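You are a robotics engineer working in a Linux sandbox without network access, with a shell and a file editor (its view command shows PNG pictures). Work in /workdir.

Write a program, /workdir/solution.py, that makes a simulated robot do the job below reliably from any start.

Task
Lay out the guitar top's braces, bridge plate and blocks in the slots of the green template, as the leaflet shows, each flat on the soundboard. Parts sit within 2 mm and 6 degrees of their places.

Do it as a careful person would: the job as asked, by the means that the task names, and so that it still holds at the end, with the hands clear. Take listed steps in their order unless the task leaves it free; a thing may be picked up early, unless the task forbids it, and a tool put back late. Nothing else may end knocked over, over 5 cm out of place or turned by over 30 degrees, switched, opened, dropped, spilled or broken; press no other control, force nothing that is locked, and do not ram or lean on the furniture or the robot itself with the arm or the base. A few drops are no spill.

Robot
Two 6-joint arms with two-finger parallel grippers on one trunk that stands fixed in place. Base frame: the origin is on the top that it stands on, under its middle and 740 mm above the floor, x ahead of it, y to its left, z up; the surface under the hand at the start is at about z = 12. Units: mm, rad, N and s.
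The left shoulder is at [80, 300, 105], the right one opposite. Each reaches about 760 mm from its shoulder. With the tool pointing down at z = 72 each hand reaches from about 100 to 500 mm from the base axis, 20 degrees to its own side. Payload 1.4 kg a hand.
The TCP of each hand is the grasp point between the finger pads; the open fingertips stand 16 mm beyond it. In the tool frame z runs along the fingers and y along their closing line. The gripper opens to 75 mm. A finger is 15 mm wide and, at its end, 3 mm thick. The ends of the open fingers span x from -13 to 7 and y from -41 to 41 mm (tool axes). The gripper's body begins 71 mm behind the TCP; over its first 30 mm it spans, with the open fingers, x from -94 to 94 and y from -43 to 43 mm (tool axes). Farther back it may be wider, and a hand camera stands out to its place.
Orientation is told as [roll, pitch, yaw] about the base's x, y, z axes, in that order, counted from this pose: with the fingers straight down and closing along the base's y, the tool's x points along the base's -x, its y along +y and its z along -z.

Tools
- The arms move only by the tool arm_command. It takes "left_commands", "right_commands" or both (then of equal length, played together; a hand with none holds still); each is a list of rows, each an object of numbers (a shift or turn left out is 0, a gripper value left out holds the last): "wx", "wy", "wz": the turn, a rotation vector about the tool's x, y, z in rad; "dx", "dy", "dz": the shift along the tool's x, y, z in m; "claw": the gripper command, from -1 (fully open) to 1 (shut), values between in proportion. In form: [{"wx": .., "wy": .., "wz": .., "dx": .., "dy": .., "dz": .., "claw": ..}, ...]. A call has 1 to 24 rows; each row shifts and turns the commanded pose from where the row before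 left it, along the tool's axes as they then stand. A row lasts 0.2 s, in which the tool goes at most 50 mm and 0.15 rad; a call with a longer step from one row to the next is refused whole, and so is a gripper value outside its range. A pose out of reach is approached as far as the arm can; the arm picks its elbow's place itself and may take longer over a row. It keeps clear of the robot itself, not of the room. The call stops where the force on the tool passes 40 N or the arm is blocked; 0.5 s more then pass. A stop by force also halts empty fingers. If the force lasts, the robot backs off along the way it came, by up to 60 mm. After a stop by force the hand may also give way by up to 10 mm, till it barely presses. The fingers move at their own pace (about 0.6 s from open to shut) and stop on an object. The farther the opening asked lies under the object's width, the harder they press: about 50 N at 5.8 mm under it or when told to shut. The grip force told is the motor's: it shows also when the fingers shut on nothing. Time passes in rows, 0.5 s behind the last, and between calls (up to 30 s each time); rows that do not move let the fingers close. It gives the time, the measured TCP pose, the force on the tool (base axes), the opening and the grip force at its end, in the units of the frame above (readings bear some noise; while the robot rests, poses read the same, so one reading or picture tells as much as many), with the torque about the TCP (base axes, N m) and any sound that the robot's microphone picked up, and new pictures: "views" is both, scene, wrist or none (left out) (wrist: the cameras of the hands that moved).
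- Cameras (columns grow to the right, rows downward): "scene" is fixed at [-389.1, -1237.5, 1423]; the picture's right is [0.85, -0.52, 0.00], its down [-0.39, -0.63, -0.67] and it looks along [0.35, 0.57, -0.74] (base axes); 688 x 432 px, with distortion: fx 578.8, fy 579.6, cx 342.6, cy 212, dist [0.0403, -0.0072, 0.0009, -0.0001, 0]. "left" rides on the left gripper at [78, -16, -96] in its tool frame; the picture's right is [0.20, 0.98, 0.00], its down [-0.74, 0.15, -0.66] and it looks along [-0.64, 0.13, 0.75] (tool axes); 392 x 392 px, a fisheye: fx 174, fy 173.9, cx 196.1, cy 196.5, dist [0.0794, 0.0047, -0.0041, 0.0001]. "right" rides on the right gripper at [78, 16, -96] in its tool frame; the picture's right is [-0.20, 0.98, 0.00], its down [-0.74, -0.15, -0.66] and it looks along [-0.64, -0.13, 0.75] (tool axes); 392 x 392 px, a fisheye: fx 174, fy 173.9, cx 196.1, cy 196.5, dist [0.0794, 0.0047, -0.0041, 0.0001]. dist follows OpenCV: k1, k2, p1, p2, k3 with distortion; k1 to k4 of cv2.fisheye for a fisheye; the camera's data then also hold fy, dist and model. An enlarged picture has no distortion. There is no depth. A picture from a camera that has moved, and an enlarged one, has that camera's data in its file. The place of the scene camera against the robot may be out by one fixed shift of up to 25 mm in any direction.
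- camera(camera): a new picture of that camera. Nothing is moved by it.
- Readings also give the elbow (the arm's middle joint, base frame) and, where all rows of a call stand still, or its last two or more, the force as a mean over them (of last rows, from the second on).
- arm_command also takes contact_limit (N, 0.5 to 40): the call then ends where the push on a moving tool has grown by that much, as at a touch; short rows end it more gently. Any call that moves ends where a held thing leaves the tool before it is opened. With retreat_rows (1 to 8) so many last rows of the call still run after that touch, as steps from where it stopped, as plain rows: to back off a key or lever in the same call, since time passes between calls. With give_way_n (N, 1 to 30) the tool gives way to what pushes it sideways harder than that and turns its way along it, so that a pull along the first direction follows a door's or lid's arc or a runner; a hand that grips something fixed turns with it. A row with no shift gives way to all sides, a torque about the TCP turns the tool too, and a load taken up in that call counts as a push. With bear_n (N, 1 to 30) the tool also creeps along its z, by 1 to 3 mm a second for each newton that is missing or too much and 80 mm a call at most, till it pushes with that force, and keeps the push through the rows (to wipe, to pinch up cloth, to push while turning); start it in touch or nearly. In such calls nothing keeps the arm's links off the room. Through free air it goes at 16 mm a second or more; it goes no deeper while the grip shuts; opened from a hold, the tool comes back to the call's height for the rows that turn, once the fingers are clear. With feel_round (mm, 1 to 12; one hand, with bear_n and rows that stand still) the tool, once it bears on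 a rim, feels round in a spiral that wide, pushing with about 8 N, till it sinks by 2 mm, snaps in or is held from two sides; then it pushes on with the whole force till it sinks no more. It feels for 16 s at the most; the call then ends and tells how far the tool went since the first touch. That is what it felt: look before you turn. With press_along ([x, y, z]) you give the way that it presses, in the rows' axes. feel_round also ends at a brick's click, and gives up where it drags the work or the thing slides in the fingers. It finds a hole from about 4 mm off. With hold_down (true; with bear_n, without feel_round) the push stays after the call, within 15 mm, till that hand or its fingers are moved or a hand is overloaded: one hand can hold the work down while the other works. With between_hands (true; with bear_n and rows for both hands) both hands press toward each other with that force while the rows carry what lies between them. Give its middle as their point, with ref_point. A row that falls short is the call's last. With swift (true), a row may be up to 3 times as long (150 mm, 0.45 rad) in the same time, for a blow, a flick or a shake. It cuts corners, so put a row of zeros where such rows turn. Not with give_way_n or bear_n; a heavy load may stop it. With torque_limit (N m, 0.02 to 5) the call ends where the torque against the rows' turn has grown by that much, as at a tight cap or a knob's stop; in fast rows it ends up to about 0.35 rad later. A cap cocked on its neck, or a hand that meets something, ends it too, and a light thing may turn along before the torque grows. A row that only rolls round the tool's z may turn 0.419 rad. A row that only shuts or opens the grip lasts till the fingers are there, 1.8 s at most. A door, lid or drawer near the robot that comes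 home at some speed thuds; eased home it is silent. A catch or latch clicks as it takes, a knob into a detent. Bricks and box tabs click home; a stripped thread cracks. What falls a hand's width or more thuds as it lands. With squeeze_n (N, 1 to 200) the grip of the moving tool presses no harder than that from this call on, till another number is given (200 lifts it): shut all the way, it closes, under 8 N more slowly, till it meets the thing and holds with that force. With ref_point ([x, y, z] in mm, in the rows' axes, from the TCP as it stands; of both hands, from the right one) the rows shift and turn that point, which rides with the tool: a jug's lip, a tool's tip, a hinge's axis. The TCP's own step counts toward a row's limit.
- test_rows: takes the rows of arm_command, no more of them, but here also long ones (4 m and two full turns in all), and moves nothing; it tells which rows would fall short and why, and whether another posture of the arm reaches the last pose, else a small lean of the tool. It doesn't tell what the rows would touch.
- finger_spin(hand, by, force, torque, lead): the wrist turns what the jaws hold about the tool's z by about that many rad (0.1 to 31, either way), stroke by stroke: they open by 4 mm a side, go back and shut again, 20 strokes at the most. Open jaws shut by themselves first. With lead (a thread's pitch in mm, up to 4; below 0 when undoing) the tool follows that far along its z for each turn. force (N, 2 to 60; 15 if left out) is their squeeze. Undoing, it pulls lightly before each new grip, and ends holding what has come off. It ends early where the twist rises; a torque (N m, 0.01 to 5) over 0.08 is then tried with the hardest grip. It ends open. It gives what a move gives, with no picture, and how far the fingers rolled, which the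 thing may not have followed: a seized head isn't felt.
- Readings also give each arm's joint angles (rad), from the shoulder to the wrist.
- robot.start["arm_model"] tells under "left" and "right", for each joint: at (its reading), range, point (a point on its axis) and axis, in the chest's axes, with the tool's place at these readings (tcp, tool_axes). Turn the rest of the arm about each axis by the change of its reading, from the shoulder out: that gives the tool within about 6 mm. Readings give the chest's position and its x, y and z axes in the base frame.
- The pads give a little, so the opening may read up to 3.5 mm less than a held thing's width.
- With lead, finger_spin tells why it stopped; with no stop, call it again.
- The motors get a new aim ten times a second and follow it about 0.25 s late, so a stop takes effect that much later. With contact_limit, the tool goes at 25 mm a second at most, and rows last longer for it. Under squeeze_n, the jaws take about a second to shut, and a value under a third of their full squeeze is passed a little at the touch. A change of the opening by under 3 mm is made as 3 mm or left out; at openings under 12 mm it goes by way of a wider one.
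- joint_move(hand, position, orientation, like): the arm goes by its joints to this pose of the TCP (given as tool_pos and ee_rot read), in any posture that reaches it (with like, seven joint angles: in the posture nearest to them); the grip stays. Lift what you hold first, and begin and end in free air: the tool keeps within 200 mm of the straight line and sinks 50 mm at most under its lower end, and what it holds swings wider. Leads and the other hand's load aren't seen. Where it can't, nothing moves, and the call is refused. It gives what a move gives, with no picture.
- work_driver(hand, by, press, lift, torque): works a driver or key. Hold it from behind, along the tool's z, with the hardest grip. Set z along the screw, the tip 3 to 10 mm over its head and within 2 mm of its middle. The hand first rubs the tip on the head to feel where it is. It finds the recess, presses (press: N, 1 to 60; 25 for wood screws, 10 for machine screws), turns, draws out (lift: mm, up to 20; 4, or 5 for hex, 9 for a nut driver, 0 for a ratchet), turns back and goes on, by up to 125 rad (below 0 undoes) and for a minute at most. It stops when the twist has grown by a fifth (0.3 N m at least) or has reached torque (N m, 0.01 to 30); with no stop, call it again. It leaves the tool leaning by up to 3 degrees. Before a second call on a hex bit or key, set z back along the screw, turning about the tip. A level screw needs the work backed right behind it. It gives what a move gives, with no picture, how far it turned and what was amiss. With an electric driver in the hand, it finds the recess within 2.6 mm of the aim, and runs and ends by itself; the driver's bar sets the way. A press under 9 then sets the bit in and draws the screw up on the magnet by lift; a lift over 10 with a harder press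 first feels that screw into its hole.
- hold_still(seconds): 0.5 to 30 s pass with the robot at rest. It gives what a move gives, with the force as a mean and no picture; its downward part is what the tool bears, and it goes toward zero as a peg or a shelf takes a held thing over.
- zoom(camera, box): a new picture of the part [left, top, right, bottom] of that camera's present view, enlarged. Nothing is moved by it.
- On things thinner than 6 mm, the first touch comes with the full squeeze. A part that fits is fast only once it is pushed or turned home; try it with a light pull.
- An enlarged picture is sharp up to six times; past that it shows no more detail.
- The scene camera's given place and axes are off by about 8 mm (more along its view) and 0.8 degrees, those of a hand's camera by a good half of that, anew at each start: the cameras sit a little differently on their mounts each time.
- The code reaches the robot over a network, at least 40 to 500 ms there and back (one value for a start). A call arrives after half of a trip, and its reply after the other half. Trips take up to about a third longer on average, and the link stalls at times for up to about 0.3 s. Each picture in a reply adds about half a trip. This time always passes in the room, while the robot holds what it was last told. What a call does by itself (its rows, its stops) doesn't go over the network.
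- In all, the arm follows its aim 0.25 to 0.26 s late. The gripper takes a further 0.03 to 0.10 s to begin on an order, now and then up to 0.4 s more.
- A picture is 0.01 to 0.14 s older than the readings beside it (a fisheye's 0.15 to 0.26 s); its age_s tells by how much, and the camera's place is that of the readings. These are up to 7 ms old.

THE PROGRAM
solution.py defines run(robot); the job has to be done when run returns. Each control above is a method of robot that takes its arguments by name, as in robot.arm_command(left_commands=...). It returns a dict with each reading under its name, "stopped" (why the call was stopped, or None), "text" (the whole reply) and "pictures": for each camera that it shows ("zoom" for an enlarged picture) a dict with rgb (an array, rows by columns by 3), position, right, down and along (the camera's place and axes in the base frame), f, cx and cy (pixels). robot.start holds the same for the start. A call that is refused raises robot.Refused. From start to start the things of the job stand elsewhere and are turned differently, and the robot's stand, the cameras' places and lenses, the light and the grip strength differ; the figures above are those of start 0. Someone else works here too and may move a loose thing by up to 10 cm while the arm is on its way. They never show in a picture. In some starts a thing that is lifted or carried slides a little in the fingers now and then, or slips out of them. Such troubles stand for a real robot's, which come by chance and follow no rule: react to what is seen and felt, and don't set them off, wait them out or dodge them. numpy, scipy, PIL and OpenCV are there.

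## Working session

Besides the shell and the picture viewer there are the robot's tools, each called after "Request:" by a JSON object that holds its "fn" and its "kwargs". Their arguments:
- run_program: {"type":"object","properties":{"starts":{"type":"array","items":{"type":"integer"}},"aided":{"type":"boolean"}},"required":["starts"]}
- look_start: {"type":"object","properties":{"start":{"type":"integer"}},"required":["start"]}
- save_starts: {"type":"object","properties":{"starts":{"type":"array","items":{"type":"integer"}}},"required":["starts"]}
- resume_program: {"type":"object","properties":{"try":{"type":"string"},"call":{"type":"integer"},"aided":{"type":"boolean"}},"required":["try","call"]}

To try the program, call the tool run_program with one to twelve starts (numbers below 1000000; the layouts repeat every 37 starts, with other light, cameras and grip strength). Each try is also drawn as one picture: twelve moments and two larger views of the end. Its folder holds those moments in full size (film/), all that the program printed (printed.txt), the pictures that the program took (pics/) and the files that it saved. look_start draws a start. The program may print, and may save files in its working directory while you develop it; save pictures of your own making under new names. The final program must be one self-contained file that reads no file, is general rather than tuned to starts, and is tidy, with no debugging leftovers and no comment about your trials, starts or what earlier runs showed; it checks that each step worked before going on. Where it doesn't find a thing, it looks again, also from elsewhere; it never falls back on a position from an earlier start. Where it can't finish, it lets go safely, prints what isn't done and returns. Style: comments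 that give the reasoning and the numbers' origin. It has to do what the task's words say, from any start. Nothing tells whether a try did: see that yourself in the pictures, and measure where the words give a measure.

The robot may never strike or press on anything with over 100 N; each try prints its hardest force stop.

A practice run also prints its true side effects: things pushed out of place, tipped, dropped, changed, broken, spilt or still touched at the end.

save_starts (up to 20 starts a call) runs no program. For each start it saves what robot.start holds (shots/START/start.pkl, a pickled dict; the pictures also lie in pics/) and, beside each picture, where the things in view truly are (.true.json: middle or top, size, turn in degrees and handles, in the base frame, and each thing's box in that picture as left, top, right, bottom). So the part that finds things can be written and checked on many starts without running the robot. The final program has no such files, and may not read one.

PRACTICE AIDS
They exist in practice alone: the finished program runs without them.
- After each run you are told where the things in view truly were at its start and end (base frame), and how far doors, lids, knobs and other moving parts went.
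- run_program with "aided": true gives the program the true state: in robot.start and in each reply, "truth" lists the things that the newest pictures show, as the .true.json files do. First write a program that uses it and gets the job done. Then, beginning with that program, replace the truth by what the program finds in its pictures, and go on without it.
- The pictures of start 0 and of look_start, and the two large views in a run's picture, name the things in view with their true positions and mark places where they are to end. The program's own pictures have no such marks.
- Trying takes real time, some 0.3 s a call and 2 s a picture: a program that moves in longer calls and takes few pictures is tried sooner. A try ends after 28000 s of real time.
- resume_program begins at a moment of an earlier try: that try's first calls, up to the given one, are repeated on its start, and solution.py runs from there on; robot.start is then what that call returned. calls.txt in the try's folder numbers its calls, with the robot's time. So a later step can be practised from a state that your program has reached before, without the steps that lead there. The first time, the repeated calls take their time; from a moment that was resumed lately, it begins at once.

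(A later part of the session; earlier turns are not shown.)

View /workdir/view/a.png

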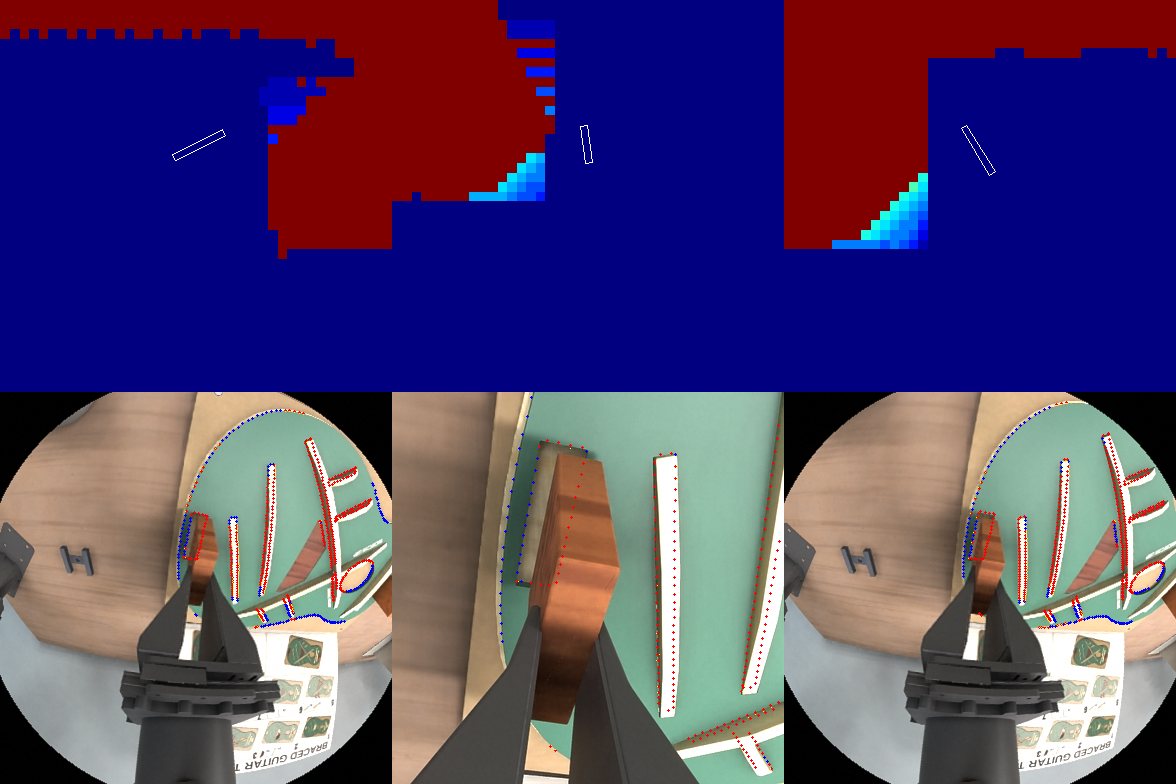

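```bash
cd /workdir && ls && wc -l src/* && cat src/80_job*
```

```text
build.py
dev
pics
runs
shots
solution.py
src
start0
view
   188 src/10_geometry.py
   153 src/20_kit.py
   353 src/30_vision.py
   193 src/35_parts.py
   260 src/40_arm.py
   222 src/50_space.py
    68 src/55_grasps.py
   368 src/60_survey.py
   341 src/70_handling.py
   286 src/80_job.py
  2432 total


# ----------------------------------------------------------------------------------------------
# The job
# ----------------------------------------------------------------------------------------------

Way = collections.namedtuple("Way", "arm grasps seat")  # the grasps with which an arm can seat a part
Carry = collections.namedtuple("Carry", "cost arm grasp goal", defaults=(np.inf, None, None, None))


def cheapest(carries):
    return min(carries, key=lambda carry: carry.cost, default=Carry())


def thinned(grasps, count):
    """About so many of the grasps: all of the best, and ever fewer of the worse."""
    return grasps[np.unique(np.geomspace(1, len(grasps), count).round().astype(int)) - 1] if len(grasps) > count else grasps


def next_stance(stance):
    """The stance to bring a part into: upright, or first onto its side if it is upside down."""
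    return next(other for other in stance.shape.stances if other.up @ stance.up >= 0)


def resting(taken, stance):
    """The pose in which a part, taken up in one stance, is let go to lie in another.

    A hand cannot swing a low part through a full right angle, but gravity does the last 14 degrees.
    """
    short = 0.25 * (not stance.shape.tall) * stance.pose[:3, :3] @ taken.up
    rest = aligning(UP + short, UP) @ stance.pose
    return shift(z=-lowest(stance.shape, rest)) @ rest


def off_floor(grasps, rest):
    """Those of the grasps that keep the hand off the floor while the part rests like this."""
    balls = hand_balls(grasps[0].stance.width)
    return grasps[(place_each(rest @ inverse(grasps.grip), balls[:, :3])[..., 2] - balls[:, 3]).min(1) > -2.5]


class Job(Handler):
    RELAY_COST = 3.0  # of laying a part down and taking it anew, in the units of a grasp's cost
    DETOUR_COST = 100.0  # of doing so where it cannot yet be seated from

    def ways_to_seat(self, part, slot):
        ways = []
        for arm, seat in itertools.product(self.arms, slot.seats):
            pose, grasps = self.template_pose @ seat, grasps_of(part.shape.stances[0], True)
            grasps = grasps[self.can_put(arm, part, pose, grasps)]
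            leads = np.mean([self.can_lead(arm, part, pose, grasps.grip, lead) for lead in part.shape.leads], 0)
            grasps.cost += 2 * (1 - leads) + 4 * np.maximum(0.4 - arm.room(arm.solve(pose @ grasps.tool)), 0)
            if leads.any():
                ways.append(Way(arm, best_first(grasps[leads > 0]), seat))
        return ways

    def ways_to_raise(self, stance):
        """Ways to swing a toppled part into its next stance."""
        rest = resting(stance, next_stance(stance))
        swings = [off_floor(grasps_of(each, False), rest) for each in stance.shape.stances_at(stance.pose)]
        return [Way(arm, grasps[grasps.square], None) for arm in self.arms for grasps in swings if grasps.square.any()]

    def holds(self, part):
        """Pairs of an arm and grasps with which it can take a part from where it lies."""
        holds = []
        for arm, stance in itertools.product(self.arms, part.stances):
            grasps = grasps_of(stance, False)
            grasps = grasps[arm.room(arm.solve(part.pose @ grasps.tool)) > 0.05]
            grasps = best_first(np.concatenate([grasps[grasps.square], thinned(grasps[~grasps.square], 3000)]))
            holds.append((arm, grasps[self.can_take(arm, part, part.pose, grasps)]))
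        return [(arm, grasps) for arm, grasps in holds if len(grasps)]

    def free_spots(self, part, rest):
        """Poses for a part that rests like this on bare bench, and a cost for how tight it is there."""
        space, cells = self.space, self.space.cells
        vacated = (part.lowest < 4 and not part.served) & (part.shape.distance(place(inverse(part.pose), cells + 3 * UP)) < 18)
        room = np.minimum.reduce([distance_transform_edt(space.bare | vacated, space.CELL) - space.CELL / 2,
                                  space.distance_to_board(cells), space.distance_to_parts(cells, part), space.distance_to_base(cells)])
        reach = np.min([norm(cells - arm.linkage.foot) for arm in self.arms], 0)
        handy = (170 < reach) & (reach < 560) & (norm(cells) > 175) & (cells[..., 0] > 20)  # and not close to the robot's body
        middles = cells[(room > 15) & handy]
        yaws = np.radians(np.arange(0, 360, 10)) + self.random.uniform(0, 1, (len(middles), 1))
        spots = flat_pose(middles[:, :1], middles[:, 1:2], 0, yaws).reshape(-1, 4, 4) @ rest
        margins = space.look_up(room, place_each(spots, part.shape.outline)).min(1)
        chosen = self.random.permutation(np.flatnonzero(margins > 12))[:2000]
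        return spots[chosen], (np.maximum(30 - margins[chosen], 0) / 10) ** 2

    def best_grasps(self, check, arm, part, spots, grasps):
        """For each spot, the cost of the best grasp that passes a check (infinite if none does), and that grasp."""
        grasps = thinned(grasps, 40)
        reached = arm.room(arm.solve(lifted(part.shape, spots)[:, None] @ inverse(grasps.grip))) > 0.15
        costs, best = np.full(len(spots), np.inf), np.zeros(len(spots), int)
        for _ in range(3):
            rows = np.flatnonzero(reached.any(1) & (costs == np.inf))
            best[rows] = reached[rows].argmax(1)
            reached[rows, best[rows]] = False
            costs[rows] = np.where(check(arm, part, spots[rows], grasps[best[rows]]), grasps.cost[best[rows]], np.inf)
        return costs, grasps[best]

    def plan_relay(self, part, holds, stance, ways):
        """Where to lay a part in a stance so that it can go on from there, or at least lies nearer to both arms."""
        rest = resting(holds[0][1][0].stance, stance)
        spots, costs = self.free_spots(part, rest)
        settled = spots @ inverse(rest) @ stance.pose
        onward = [self.best_grasps(self.can_take, way.arm, part, settled, way.grasps)[0]
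                  for way in (ways if stance.upright else self.ways_to_raise(stance))]
        detour = self.DETOUR_COST + np.max([norm(spots[:, :3, 3] - arm.linkage.foot) for arm in self.arms], 0) / 20
        costs += np.min([detour, *onward], 0) + norm(spots[:, :3, 3] - part.middle) / 500 + self.RELAY_COST
        carries = []
        for arm, grasps in holds:
            grasps = off_floor(grasps, rest)
            if len(grasps):
                carries += [Carry(cost + extra / 2, arm, grasp, spot) for cost, spot, extra, grasp
                            in zip(costs, spots, *self.best_grasps(self.can_put, arm, part, spots, grasps)) if extra < np.inf]
        return cheapest(carries)

    def is_free(self, part, spot):
        """Look whether a spot is still bare."""
        covered = self.space.bare & (part.shape.distance(place(inverse(spot), self.space.cells)) < 5)
        self.take_in(self.look_with_either(place(spot, part.shape.corners), 230).look())
        return self.space.bare[covered].all()

    def relay(self, part, holds, stance, ways, limit=np.inf):
        """Move a part to a better place on the bench, if that can be done at a cost under the limit."""
        for _ in range(8):
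            carry = self.plan_relay(part, holds, stance, ways)
            if carry.cost >= limit:
                break
            log('plan relay', part.shape.name, limit, carry.cost, carry.arm.side, carry.grasp.square, carry.grasp.cost, carry.grasp.pitch, carry.grasp.stance.width, pp(carry.goal))  #DEV
            if self.is_free(part, carry.goal):
                self.pick(carry.arm, part, carry.grasp)
                self.lay_down(carry.arm, carry.goal)
                if carry.grasp.stance.up @ stance.up < 1:  # it may have fallen over again
                    self.lose(part)
                return True
        return False

    def put_away(self, arm, ways=()):
        """Lay the held part down wherever there is room."""
        held = np.rec.array([(np.eye(4), arm.grip, arm.stance, 0, 0, 0, False, 0)], GRASP)
        carry = self.plan_relay(arm.part, [(arm, held)], arm.stance, ways)
        if carry.arm is None:
            raise Setback(f"no room to lay the {arm.part.shape.name} down")
        self.lay_down(arm, carry.goal)

    def plan_handover(self, part, giver, grasps):
        """How the other hand can take a bar from the giver, across the next side: a carry and that hand's grasp.

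        The bar is held out half way round, so that each hand leans 45 degrees to its own side.
        """
        taker, count, stance = self.other(giver), 20000, next_stance(grasps[0].stance)
        gives, takes = (self.random.choice(each[each.square], count).view(np.recarray) for each in (grasps, grasps_of(stance, False)))
        middles = self.random.uniform((180, -150, 75, 0), (450, 150, 120, 2 * np.pi), (count, 4))
        poses = flat_pose(*middles.T) @ aligning(stance.up + grasps[0].stance.up, UP)
        giving, taking = (poses @ each.tool for each in (gives, takes))
        apart = (place_each(giving, giver.linkage.wrist_in_tool[None]) - place_each(taking, taker.linkage.wrist_in_tool[None]))[:, 0, 1]
        spacing = abs(gives.tool[:, 0, 3] - takes.tool[:, 0, 3])
        costs = gives.cost + takes.cost - abs(apart) / 100 - np.minimum(spacing, 60) / 10
        rows = np.flatnonzero((apart * np.sign(giver.linkage.foot[1]) > 200) & (spacing > 40))
        rows = rows[self.can_put(giver, part, poses[rows], gives[rows]) & self.can_take(taker, part, poses[rows], takes[rows])]
        return [(Carry(costs[row], giver, gives[row], poses[row]), takes[row]) for row in rows]

    def hand_over(self, part, holds, ways):
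        """Turn a toppled bar that is too long to be taken by its ends, if both hands can get at it."""
        plans = [plan for arm, grasps in holds if grasps.square.any() for plan in self.plan_handover(part, arm, grasps)]
        if plans:
            carry, grasp = min(plans, key=lambda plan: plan[0].cost)
            log('plan handover', part.shape.name, len(plans), carry.cost, carry.arm.side, pp(carry.grasp.tool), pp(grasp.tool), pp(carry.goal))  #DEV
            self.pick(carry.arm, part, carry.grasp)
            self.travel(carry.arm, carry.arm.solve(carry.goal @ inverse(carry.arm.grip)))
            self.pick(self.other(carry.arm), part, grasp)
            self.put_away(self.other(carry.arm), ways)
        return bool(plans)

    def advance(self, part, slot):
        """Carry a part once: to its slot if that can be done, else to a better place. Tells whether it was the slot."""
        if part.shape.thin and part.rubs < 3 and abs(self.offsets(part, slot)).max() < 8:
            part.rubs += 1
            self.rub_home(part, self.nearest_seat(part, slot))
            return True
        ways, stance, part.rubs = self.ways_to_seat(part, slot), part.stances[0], 0
        if not ways:
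            raise Setback(f"no hand gets to the slot of the {part.shape.name}")
        direct = cheapest(Carry(grasp.cost, arm, grasp, seat) for arm, grasps, seat in ways if stance.upright and not part.served
                          for grasp in grasps[self.can_take(arm, part, part.pose, grasps)][:1])
        holds = self.holds(part) if direct.cost > self.RELAY_COST + 1 else []
        if holds and self.relay(part, holds, next_stance(stance), ways, direct.cost):
            return False
        if holds and not stance.upright and (self.relay(part, holds, stance, ways, self.DETOUR_COST)
                                             or self.hand_over(part, holds, ways) or self.relay(part, holds, stance, ways)):
            return False
        if direct.arm is None:
            self.draw_nearer(part)
            return False
        log('plan direct', part.shape.name, direct.cost, direct.arm.side, pp(direct.grasp.grip))  #DEV
        self.pick(direct.arm, part, direct.grasp)
        self.seat_part(direct.arm, direct.goal)
        return True

    def free_hands(self):
        """Lift the empty hands, and lay down what is still held; where there is no room, just under the hand."""
        for arm in sorted(self.arms, key=lambda arm: arm.part is not None):
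            for attempt in range(6):
                with contextlib.suppress(Setback):
                    if arm.part is not None and attempt < 4:
                        arm.lift(lifted(arm.part.shape, arm.part.pose) @ inverse(arm.grip))
                        self.put_away(arm)
                    elif arm.part is not None:
                        arm.lower(shift(z=LOW_THINGS - arm.part.lowest) @ arm.tool, LOW_THINGS + 10)
                        self.let_go(arm)
                    elif arm.tool[2, 3] < 130:
                        self.let_go(arm)
                    break

    def loose(self, slot):
        """The nearest known part that would fit a slot and sits in none."""
        seat = self.template_pose @ slot.seat
        return min((part for part in self.parts if part.shape is slot.shape and part.slot is None),
                   key=lambda part: norm(seat[:3, 3] - part.middle), default=None)

    def find(self, slot, lost=None):
        """A part for a slot. If none is known, search: round where one was lost, then the whole bench afresh."""
        for radius in (130, 2000):
            if self.loose(slot) is None:
                if lost is not None or radius > 130:
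                    self.doubt(lost.middle if lost else self.template_pose[:3, 3], radius)
                self.search([slot.shape], lost.middle if lost else None)
        return self.loose(slot)

    def fill(self, slot):
        """Get a part into a slot, starting afresh from what is seen after each setback."""
        part, setbacks = None, 0
        for _ in range(25):
            part = self.find(slot, part)
            if part is None or setbacks > 10:
                return
            log('=====', SLOTS.index(slot), slot.shape.name, pp(part.pose))  #DEV
            self.arms[0].send([self.arms[0].aim]); checkpoint(self)  #DEV
            try:
                if not self.sits(part, slot) and not self.advance(part, slot):
                    continue
            except Setback:
                log('SETBACK', sys.exc_info()[1])  #DEV
                setbacks += 1
                self.free_hands()
            if norm((part.middle - self.nearest_seat(part, slot)[:3, 3])[:2]) < 20:
                self.inspect(part, slot)
            else:
                self.lose(part)
            if part.slot is slot:
                return

    def open_slots(self):
        return [slot for slot in SLOTS if all(part.slot is not slot for part in self.parts)]

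    def work(self):
        """Fill the slots in the leaflet's order, check them all, and go over what is amiss again."""
        self.begin()
        self.search(SHAPES)
        compare(self.parts)  #DEV
        for _ in range(3):
            for slot in self.open_slots():
                if slot.shape is not UPPER_CROSS or all(other.shape is not LOWER_CROSS for other in self.open_slots()):
                    self.fill(slot)
            log('===== check')  #DEV
            for part in sorted((part for part in self.parts if part.slot), key=lambda part: part.slot.seat[0, 3]):
                if part.shape is not LOWER_CROSS:  # the upper one cannot sit unless this does
                    self.inspect(part, part.slot)
            if not self.open_slots():
                break

    def withdraw(self):
        for arm in self.arms * 2:
            with contextlib.suppress(Setback):
                self.park(arm)


def run(robot):
    job = Job(robot)
    job = restore(robot)[0] or job  #DEV
    try:
        job.work()
    except Setback as setback:
        print(f"Stopped: {setback}.")
    job.withdraw()
    left = [slot.shape.name for slot in job.open_slots()]
    print(f"Not in their slots: {', '.join(left)}." if left else "All parts sit in their slots.")
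```

```bash
cd /workdir && cat src/70_handling*
```

```text
# ----------------------------------------------------------------------------------------------
# Taking a part up, laying it down and seating it
# ----------------------------------------------------------------------------------------------

CARRY_HEIGHT = 46.0  # of a carried part's underside: clear of the low things and the seated braces
RELEASE = 8.0  # how far the fingers open to let go
FULL_PITCH = 0.14  # of a part as it enters its slot


def raised(tool, rise):
    """Tool poses drawn back along the fingers till they are so much higher."""
    return tool @ shift(z=rise / tool[..., 2, 2])


def lowest(shape, poses):
    return place_each(poses, shape.corners)[..., 2].min(-1)


def lifted(shape, poses):
    """A part's poses at the carrying height over the given ones."""
    return shift(z=np.maximum(CARRY_HEIGHT - lowest(shape, poses), 15)) @ poses


def squared(stance, grip):
    """A part's pose in the tool's frame once flat pads have turned it straight and centred it."""
    across, tips = grip[:3, :3] @ stance.across, shift(z=FINGERTIP_Z)
    grip = tips @ aligning(across, (0, across[1], 0)) @ inverse(tips) @ grip
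    return shift(y=-place(grip, stance.shape.middle)[1]) @ grip


def tipped(shape, end, side, x=0.0, y=0.0, z=0.0, roll=1.0, pitch=1.0):
    """Poses of a part, in its seat's frame, with the corner at one end and side (1 or -1) lowest.

    That corner lies x and y toward its walls and z higher than when seated. Roll and pitch count
    in full tilts: at these the corner hangs 2 mm under its neighbour, and the part's first 30 mm
    alone dip into the slot.
    """
    corner = shift(end * shape.length / 2, side * shape.width / 2)
    tilt = turn(1, end * pitch * FULL_PITCH) @ turn(0, -side * roll * min(0.28, 2 / shape.width))
    return corner @ shift(end * x, side * y, z) @ tilt @ inverse(corner)


def insertion(shape, end, side, lever):
    """The poses at which a part, held `lever` mm from its leading end, is aimed to work it into its slot.

    The slot has half a mm of play and the arm errs by two. So the lowest corner is dipped in well
    away from the walls, and pushed against the side wall and then the end wall; the soft joints take
    up what is aimed too far (0.4 N for each mm). From there the part is let down flat and rocked.
    """
    dip = 1 + lever / 30  # a long part pivots between the pads, so it can be aimed deeper
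    rim = SLOT_DEPTH - 2  # the corner's height while the other side lies on the rim
    level = (dip - 1) / lever / FULL_PITCH
    return tipped(shape, end, side, *np.transpose([
        (-3, -2, 7, 1, 1), (-3, -2, rim - 0.7 * dip, 1, 1), (-3, 8, rim - 1.2 * dip, 1, 1),
        (-3, 1, -dip, 0.5, 1), (7, 1, -dip, 0.3, 1), (3, 0.5, -dip - 1, 0.3, level),
        (1, -3, -1.5, -0.3, 0), (0, 3, -1.5, 0.3, 0), (0, 0, -3, 0, 0)]))


class Handler(Survey):
    def __init__(self, robot):
        super().__init__(robot)
        self.snags = []  # places where a grasp has failed

    def view_part(self, arm, part, doubt):
        """An enlarged view of what shows of a part that may lie `doubt` mm off."""
        points = place(part.pose, part.shape.edge_points)
        points = points[View(arm.first_picture, arm).shows(points)]
        if len(points) < 10:
            raise Setback(f"the {part.shape.name} is out of sight")
        return arm.zoom(grown(points, doubt))

    def track(self, views, part, spread, wider=None, least=0.5):
        """Fit a part anew, near where it was."""
        outline = Silhouette(part.shape, self.solids(part))
        fit = outline.refit(views, part.pose, spread, spread if wider is None else wider, self.random)
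        keep('track', views[-1], part.shape, part.pose, fit, outline.solids)  #DEV
        log('track', part.shape.name, fit.share, fit.count, tw(inverse(part.pose) @ fit.pose).round(1), 'z', fit.pose[2, 3])  #DEV
        if fit.share < least:
            raise Setback(f"the {part.shape.name} is not where it was")
        part.pose = fit.pose

    def track_held(self, arm, view, square=True):
        """See how the part lies in the hand. Square pads keep it straight, but it may slide between them."""
        askew, spread = 0.05 if arm.stance.height < 8 else 0.01, arm.stance.spread
        if square:
            self.track([view], arm.part, spread(3, 0.3, 0.4, 0.02, 0.02, askew), spread(6, 0.3, 4, 0.02, 0.15, askew))
        else:
            self.track([view], arm.part, spread(5, 1, 2, 0.2, 0.1, 0.05))
        arm.grip = inverse(arm.tool) @ arm.part.pose

    def can_take(self, arm, part, poses, grasps):
        """Which grasps are feasible for a part in a pose, or in one pose each. Places that have failed come last."""
        tools = poses @ grasps.tool
        away = np.where(grasps.square[:, None, None], lifted(part.shape, poses) @ grasps.tool, tools)
        good = self.space.feasible(arm, [tools, raised(tools, CARRY_HEIGHT), away], grasps.opening, part)
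        failures = (norm(tools[:, None, :2, 3] - np.reshape(self.snags, (-1, 3))[:, :2]) < 14).sum(1)
        return good & (failures == failures[good].min(initial=99))

    def can_put(self, arm, part, poses, grasps):
        tools = [pose @ inverse(grasps.grip) for pose in (poses, lifted(part.shape, poses))]
        return self.space.feasible(arm, tools, np.array([stance.width + RELEASE for stance in grasps.stance]), part)

    def can_lead(self, arm, part, seat, grips, lead, gap=2.0):
        """With which grips a part can be tipped into a seat with that corner first."""
        tools = seat @ insertion(part.shape, *lead, part.shape.length / 2)[::2, None] @ inverse(grips)
        return self.space.feasible(arm, tools, np.full(len(grips), part.shape.width), part, None, gap)

    def feel_floor(self, arm, part, grasp):
        """Touch what lies under the fingertips, since pictures tell heights poorly. Gives the pose to shut them in."""
        tool, stance = part.pose @ grasp.tool, grasp.stance
        corners = place(tool, [(x, y * (grasp.opening / 2 + 3), FINGERTIP_Z) for x in FINGERTIP_X for y in (-1, 1)])
        planned = corners[:, 2].min()
        underside = place(part.pose @ inverse(stance.pose), place(stance.pose @ grasp.tool, FINGERTIP_Z * UP) * [1, 0, 0])
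        floors = np.r_[self.floor_under(corners, -4), self.floor_under(corners, 4), [STAND_HEIGHT] * int(part.served)]
        if underside[2] > floors.max() + 6 or not arm.lower(shift(z=floors.max() + 4 - planned) @ tool, np.ptp(floors) + 9):
            return tool
        felt = planned + (arm.tool - tool)[2, 3] + 0.3  # the hand bends by that much at a touch
        rise = np.clip(felt - floors[abs(felt - floors).argmin()], -2, 3)
        beneath = floors[abs(underside[2] - floors).argmin()]
        if part.level and abs(beneath - underside[2]) < 4 and beneath < TEMPLATE_HEIGHT:  # there it may hang into a slot
            rise += beneath - underside[2]
        log('floor at', felt, 'part', underside[2], np.unique(floors), 'rise', rise, 'planned', planned, part.level)  #DEV
        part.pose = shift(z=rise) @ part.pose
        proud = underside[2] + rise + stance.height - felt
        if proud < 2:
            self.snags.append(underside)
            raise Setback(f"something lies under the fingers beside the {part.shape.name}")
        if part.served:  # the fingers stay over the stand if the part lies on it, and go deep if it leans against it
            planned += 0.8 if part.level else -4
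        elif proud < 4.5 and felt > BOARD_HEIGHT:  # too little stands out to keep the fingertips off the template
            return shift(z=felt - corners[:, 2].min()) @ tool
        return shift(z=max(planned + rise, felt + 0.6) - corners[:, 2].min()) @ tool

    def approach(self, arm, part, stance, tool, height):
        """Bring the hand to this height over a pose, told in a part's frame, and see on the way where the part is."""
        sway, tilt = (1.5, 0.01) if part.level else (3, 0.05)
        self.travel(arm, arm.solve(raised(part.pose @ tool, CARRY_HEIGHT)))
        arm.settle()
        self.track([self.view_part(arm, part, 12)], part, stance.spread(5, 5, sway, tilt, tilt, 0.03), least=0.62)
        arm.glide(raised(part.pose @ tool, height), rest=3)
        self.track([self.view_part(arm, part, 6)], part, stance.spread(1, 1, 1, tilt / 2, tilt / 2, 0.02))

    def pick(self, arm, part, grasp):
        """Take a part from where it lies, or from the other hand."""
        shape, stance, handed = part.shape, grasp.stance, self.other(arm).part is part
        arm.open_to(grasp.opening)
        self.approach(arm, part, stance, grasp.tool, stance.height - grasp.tips + 3)
        tool = part.pose @ grasp.tool if stance.height > LOW_THINGS else self.feel_floor(arm, part, grasp)
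        arm.reach(tool)
        arm.open_to(0)
        log('shut', arm.opening, tw(inverse(tool) @ arm.tool).round(1))  #DEV
        # A part that is held askew reads wider; on the template that may as well be a pinched wall of a slot.
        straight = grasp.square and part.level or self.floor_under(part.corners).any()
        if not -3.6 < arm.opening - stance.width < (1.5 if straight else 6):
            self.snags.append(tool[:3, 3])
            raise Setback(f"the fingers missed the {shape.name}")
        if handed:
            self.let_go(self.other(arm))
        arm.part, arm.stance, part.served = part, stance, False
        arm.grip = squared(stance, inverse(arm.tool) @ part.pose) if grasp.square and not handed else grasp.grip
        arm.lift(lifted(shape, arm.tool @ arm.grip) @ inverse(arm.grip) if grasp.square else raised(arm.tool, CARRY_HEIGHT))
        self.track_held(arm, self.view_part(arm, part, 10), grasp.square and not handed)

    def drag(self, arm, part, tool, pulls):
        """Lay the shut fingertips on a part at a pose, and slide it by shifting their aim to each of the pulls."""
        touch = inverse(part.pose) @ shift(z=6) @ tool
        arm.open_to(0)
        self.approach(arm, part, part.stances[0], touch, 6)
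        arm.lower(part.pose @ touch, 13)
        log('drag touch', (arm.tool - part.pose @ touch)[:3, 3] + 6 * UP, arm.force)  #DEV
        arm.glide(*shift(*np.transpose(pulls - 2 * UP)) @ arm.frames(arm.goal)[-1], pace=3)
        log('dragged', (arm.tool - part.pose @ touch)[:3, 3] + 6 * UP, arm.force)  #DEV
        arm.glide(arm.tool)
        arm.lift(shift(z=CARRY_HEIGHT) @ arm.tool)

    def strokes(self, arm, part):
        """Ways to draw a part toward an arm by a low end, so that it stays up: tool poses and pulls, best first."""
        x, inward = part.shape.corners[:, 0], unit((arm.linkage.foot - part.middle) * [1, 1, 0])
        ends = np.array([(*part.corners[x == last, :2].mean(0), part.lowest + TOE_HEIGHT) for last in (x.min(), x.max())])
        end, pull, lean, aside, spin = (values.ravel() for values in np.meshgrid(
            (0, 1), (60, 40, 20), np.arange(0.3, 1.06, 0.05), np.arange(-2, 3) / 4, np.radians([-90, 0, 90])))
        tips = flat_pose(*(ends[end] - 4 * inward).T, np.arctan2(*-inward[1::-1]) + aside)  # over the far edge
        tools = tips @ turn(1, -lean) @ turn(2, spin) @ ON_FINGERTIPS
        pulls, above = np.outer(pull, inward), shift(z=6) @ tools
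        good = self.space.feasible(arm, [tools, above, raised(above, CARRY_HEIGHT), shift(*pulls.T) @ tools], 0 * pull, part, gap=4)
        good &= self.space.distance_to_parts(place(part.pose, part.shape.outline) + pulls[:, None], part).min(1) > 8
        good &= part.shape.distance(place_each(inverse(part.pose) @ above, FINGER_BALLS[:, :3])).min(1) > 3
        rows = np.flatnonzero(good)[np.argsort((abs(aside) + abs(lean - 0.6) - pull / 20)[good])]
        return tools[rows], pulls[rows]

    def draw_nearer(self, part):
        """Drag a low part that no grasp reaches: with shut fingers a hand can lean, and so reach, farther."""
        arm, spread = self.nearest_first(part.middle)[0], part.stances[0].spread
        tools, pulls = self.strokes(arm, part)
        if len(tools) == 0 or part.stances[0].height > LOW_THINGS or norm(part.middle - arm.linkage.foot) < 400:
            raise Setback(f"no way to move the {part.shape.name}")
        log('plan draw', part.shape.name, len(tools), pp(tools[0]), pulls[0])  #DEV
        self.drag(arm, part, tools[0], np.outer(np.arange(1, 7) / 6, pulls[0]))
        part.pose = shift(*pulls[0] * 0.75) @ part.pose  # it swings round to trail the fingers
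        self.track([self.view_part(arm, part, 30)], part, spread(5, 5, 1.5, 0.01, 0.01, 0.1), spread(12, 12, 1.5, 0.01, 0.01, 0.7), 0.75)

    def rub_home(self, part, seat):
        """Push a thin part that is caught on its slot's rim home; too little of it stands out to be gripped."""
        spots = np.array([(x, 0, part.shape.height) for x in (-25, 25)])
        spot = max(spots, key=lambda spot: norm(place(seat, spot) - place(part.pose, spot)))
        way = (place(seat, spot) - place(part.pose, spot)) * [1, 1, 0]
        tools = shift(*place(part.pose, spot)) @ turn(2, yaw_of(seat) + np.radians([90, -90, 45, 135, -45, -135])) @ ON_FINGERTIPS
        # Aimed 6 mm too far, the soft arm pushes hard enough; swinging that push about frees the corners.
        pulls = way + 6 * place_each(turn(2, np.radians([0, 60, 0, -60, 0])), unit(way)[None])[:, 0]
        log('plan rub', part.shape.name, spot, way)  #DEV
        for arm in self.nearest_first(part.middle):
            for tool in tools[self.space.feasible(arm, [tools, raised(tools, CARRY_HEIGHT + 6)], np.zeros(len(tools)), part)]:
                return self.drag(arm, part, tool, pulls)
        raise Setback(f"no hand gets to the {part.shape.name}")

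    def let_go(self, arm):
        arm.glide(arm.tool)  # takes the strain out of the arm, which would else jump as the fingers open
        arm.part = arm.grip = None
        arm.open_to(arm.opening + RELEASE)
        arm.lift(raised(arm.tool, 35))

    def lay_down(self, arm, spot):
        """Put the held part on the bench in this pose; if that is a little tilted, it drops onto its face."""
        part = arm.part
        self.travel(arm, arm.solve(lifted(part.shape, spot) @ inverse(arm.grip)))
        arm.settle()
        touched = arm.lower(shift(z=7) @ spot @ inverse(arm.grip), 15)
        log('laid', touched, pp(inverse(spot) @ part.pose))  #DEV
        if not touched or part.lowest > 14:
            raise Setback(f"the {part.shape.name} did not come down on the bench")
        self.let_go(arm)
        foot = part.pose @ inverse(part.stances[0].pose)
        part.pose = flat_pose(*foot[:2, 3], part.lowest / 2, yaw_of(foot)) @ part.stances[0].pose

    def sight_seat(self, arm, seat):
        """See the held part and the template from one place. Gives the seat, told in the template's frame, as seen."""
        views = [arm.look(), self.view_part(arm, arm.part, 15)]
        self.track_held(arm, views[1])
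        return self.sight_template(views).pose @ seat

    def insert(self, arm, seat, end, side):
        """Work the held part into a seat, told in the base frame, with one corner first."""
        part, shape = arm.part, arm.part.shape
        # Set down askew on the rims first: that lays it level in the hand and tells its height.
        if shape is not UPPER_CROSS and arm.lower(seat @ shift(-3 * end, -2 * side, SLOT_DEPTH + 3) @ inverse(arm.grip), 7):
            rest = inverse(seat) @ part.pose
            held = place(rest, inverse(arm.grip)[:3, 3] * [1, 0, 0])
            log('rim at', held[2], pp(rest))  #DEV
            if abs(held[2] - SLOT_DEPTH) < 5:
                arm.grip = inverse(arm.tool) @ seat @ flat_pose(*rest[:2, 3], SLOT_DEPTH - 0.3, yaw_of(rest))
        tools = seat @ insertion(shape, end, side, shape.length / 2 - end * inverse(arm.grip)[0, 3]) @ inverse(arm.grip)
        c = np.array([(1, 1, 0), (-1, 1, 0)]) * shape.size / 2 * (end, side, 1)  #DEV
        def show(tag): log(tag, ((place(inverse(seat) @ arm.tool @ arm.grip, c) - c) * (end, side, 1)).round(1), 'F', (arm.force @ seat[:3, :3] * (end, side, 1)).round())  #DEV
        arm.glide(tools[0], pace=6)
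        arm.glide(*tools[1:3], pace=2)
        show('side')  #DEV
        arm.glide(*tools[3:5], pace=2)
        show('end')  #DEV
        arm.glide(*tools[5:], pace=1.5)
        show('home')  #DEV

    def is_home(self, arm, seat, seen, leniency):
        """Whether the held part is in a seat, told in the template's frame and as it was seen.

        If it is gripped low, the fingertips meet the template before it is down. Then its height tells little,
        but it sinks in when let go over the slot.
        """
        held = inverse(arm.grip)[:3, 3] * [1, 0, 0]
        tips = place(inverse(arm.grip), [(x, 0, FINGERTIP_Z) for x in FINGERTIP_X])[:, 2].min()
        low = arm.part.shape.thin or tips < 2.5
        if low:
            seen = self.sight_template([arm.look()]).pose @ seat
        off = place(inverse(seen) @ arm.part.pose, held) - held
        log('OFF', arm.part.shape.name, off.round(1), arm.force, 'tips', tips)  #DEV
        limits = (2.2, 1, 7) if low else (5, 3, 0.7 + max(SLOT_DEPTH + 0.5 - tips, 0))
        return (np.r_[abs(off[:2]), off[2]] - leniency < limits).all()

    def seat_part(self, arm, seat):
        """Carry the held part to a seat, told in the template's frame, and leave it there."""
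        part, seen = arm.part, self.template_pose @ seat
        hover = shift(z=24 if part.shape is UPPER_CROSS else 12)
        leads = [lead for lead in part.shape.leads if self.can_lead(arm, part, seen, arm.grip[None], lead, -5)[0]]
        leads.sort(key=lambda lead: -lead[0] * arm.grip[0, 0])  # the end on the camera's side is seen best
        if not leads:
            raise Setback(f"the {part.shape.name} is held too awkwardly")
        self.travel(arm, arm.solve(lifted(part.shape, seen) @ inverse(arm.grip)))
        for attempt, choice in enumerate((0, 1, 0, 2, 1)):
            arm.glide(hover @ seen @ inverse(arm.grip), pace=8)
            arm.settle()
            seen = self.sight_seat(arm, seat)
            self.insert(arm, seen, *leads[choice % len(leads)])
            if self.is_home(arm, seat, seen, 0.15 * attempt):
                self.let_go(arm)
                return
        raise Setback(f"the {part.shape.name} does not go into its slot")

    def nearest_seat(self, part, slot):
        return min((self.template_pose @ seat for seat in slot.seats), key=lambda seat: norm(seat[:3, 0] - part.pose[:3, 0]))

    def offsets(self, part, slot):
        """How far each corner of a part lies from its place in a slot."""
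        return place(inverse(self.nearest_seat(part, slot)), part.corners) - part.shape.corners

    def sits(self, part, slot):
        """Whether a part lies in a slot as far as pictures tell; a corner that is caught on the rim lies 4 mm high."""
        return (abs(self.offsets(part, slot)) - part.shape.height / 60 < (1.9, 1.9, 2.7)).all()

    def view_aslant(self, arm, part, slant):
        """An enlarged view of a part on the template from one of its sides."""
        self.look_at(arm, part.corners, 190 + 0.3 * part.shape.length, unit(UP + slant * part.pose[:3, 1]))
        view = arm.zoom(grown(part.corners, 20))
        self.pin([arm.look(), view])
        return view

    def inspect(self, part, slot):
        """Look for a part at a slot. Note that it sits in it, where else it lies, or that it is lost.

        It takes views from two sides to tell a part that lies too high from one that lies aside.
        """
        seat, views, seen = self.nearest_seat(part, slot), [], None
        near, far = self.nearest_first(seat[:3, 3])
        part.slot = None
        for arm, slant in ((near, 0.7), (near, -0.7), (far, 0.7), (far, -0.7), (near, 0.4), (near, -0.4)):
            with contextlib.suppress(Setback):
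                part.pose = seat
                views.append(self.view_aslant(arm, part, slant))
                if np.ptp([np.arctan2(*place(inverse(seat), view.eye)[1:]) for view in views]) > 0.4:
                    self.track(views, part, (1, 1, 2, 0.05, 0.05, 0.01), (4, 4, 3, 0.3, 0.1, 0.03), least=0.6)
                    log('INSPECT', part.shape.name, len(views), abs(place(inverse(seat), part.corners) - part.shape.corners).max(0).round(1))  #DEV
                    if self.sits(part, slot):
                        part.pose, part.slot = seat, slot
                        return
                    if seen is not None:
                        return
                    seen = part.pose
        if seen is None:
            self.lose(part)
        else:
            part.pose = seen
```

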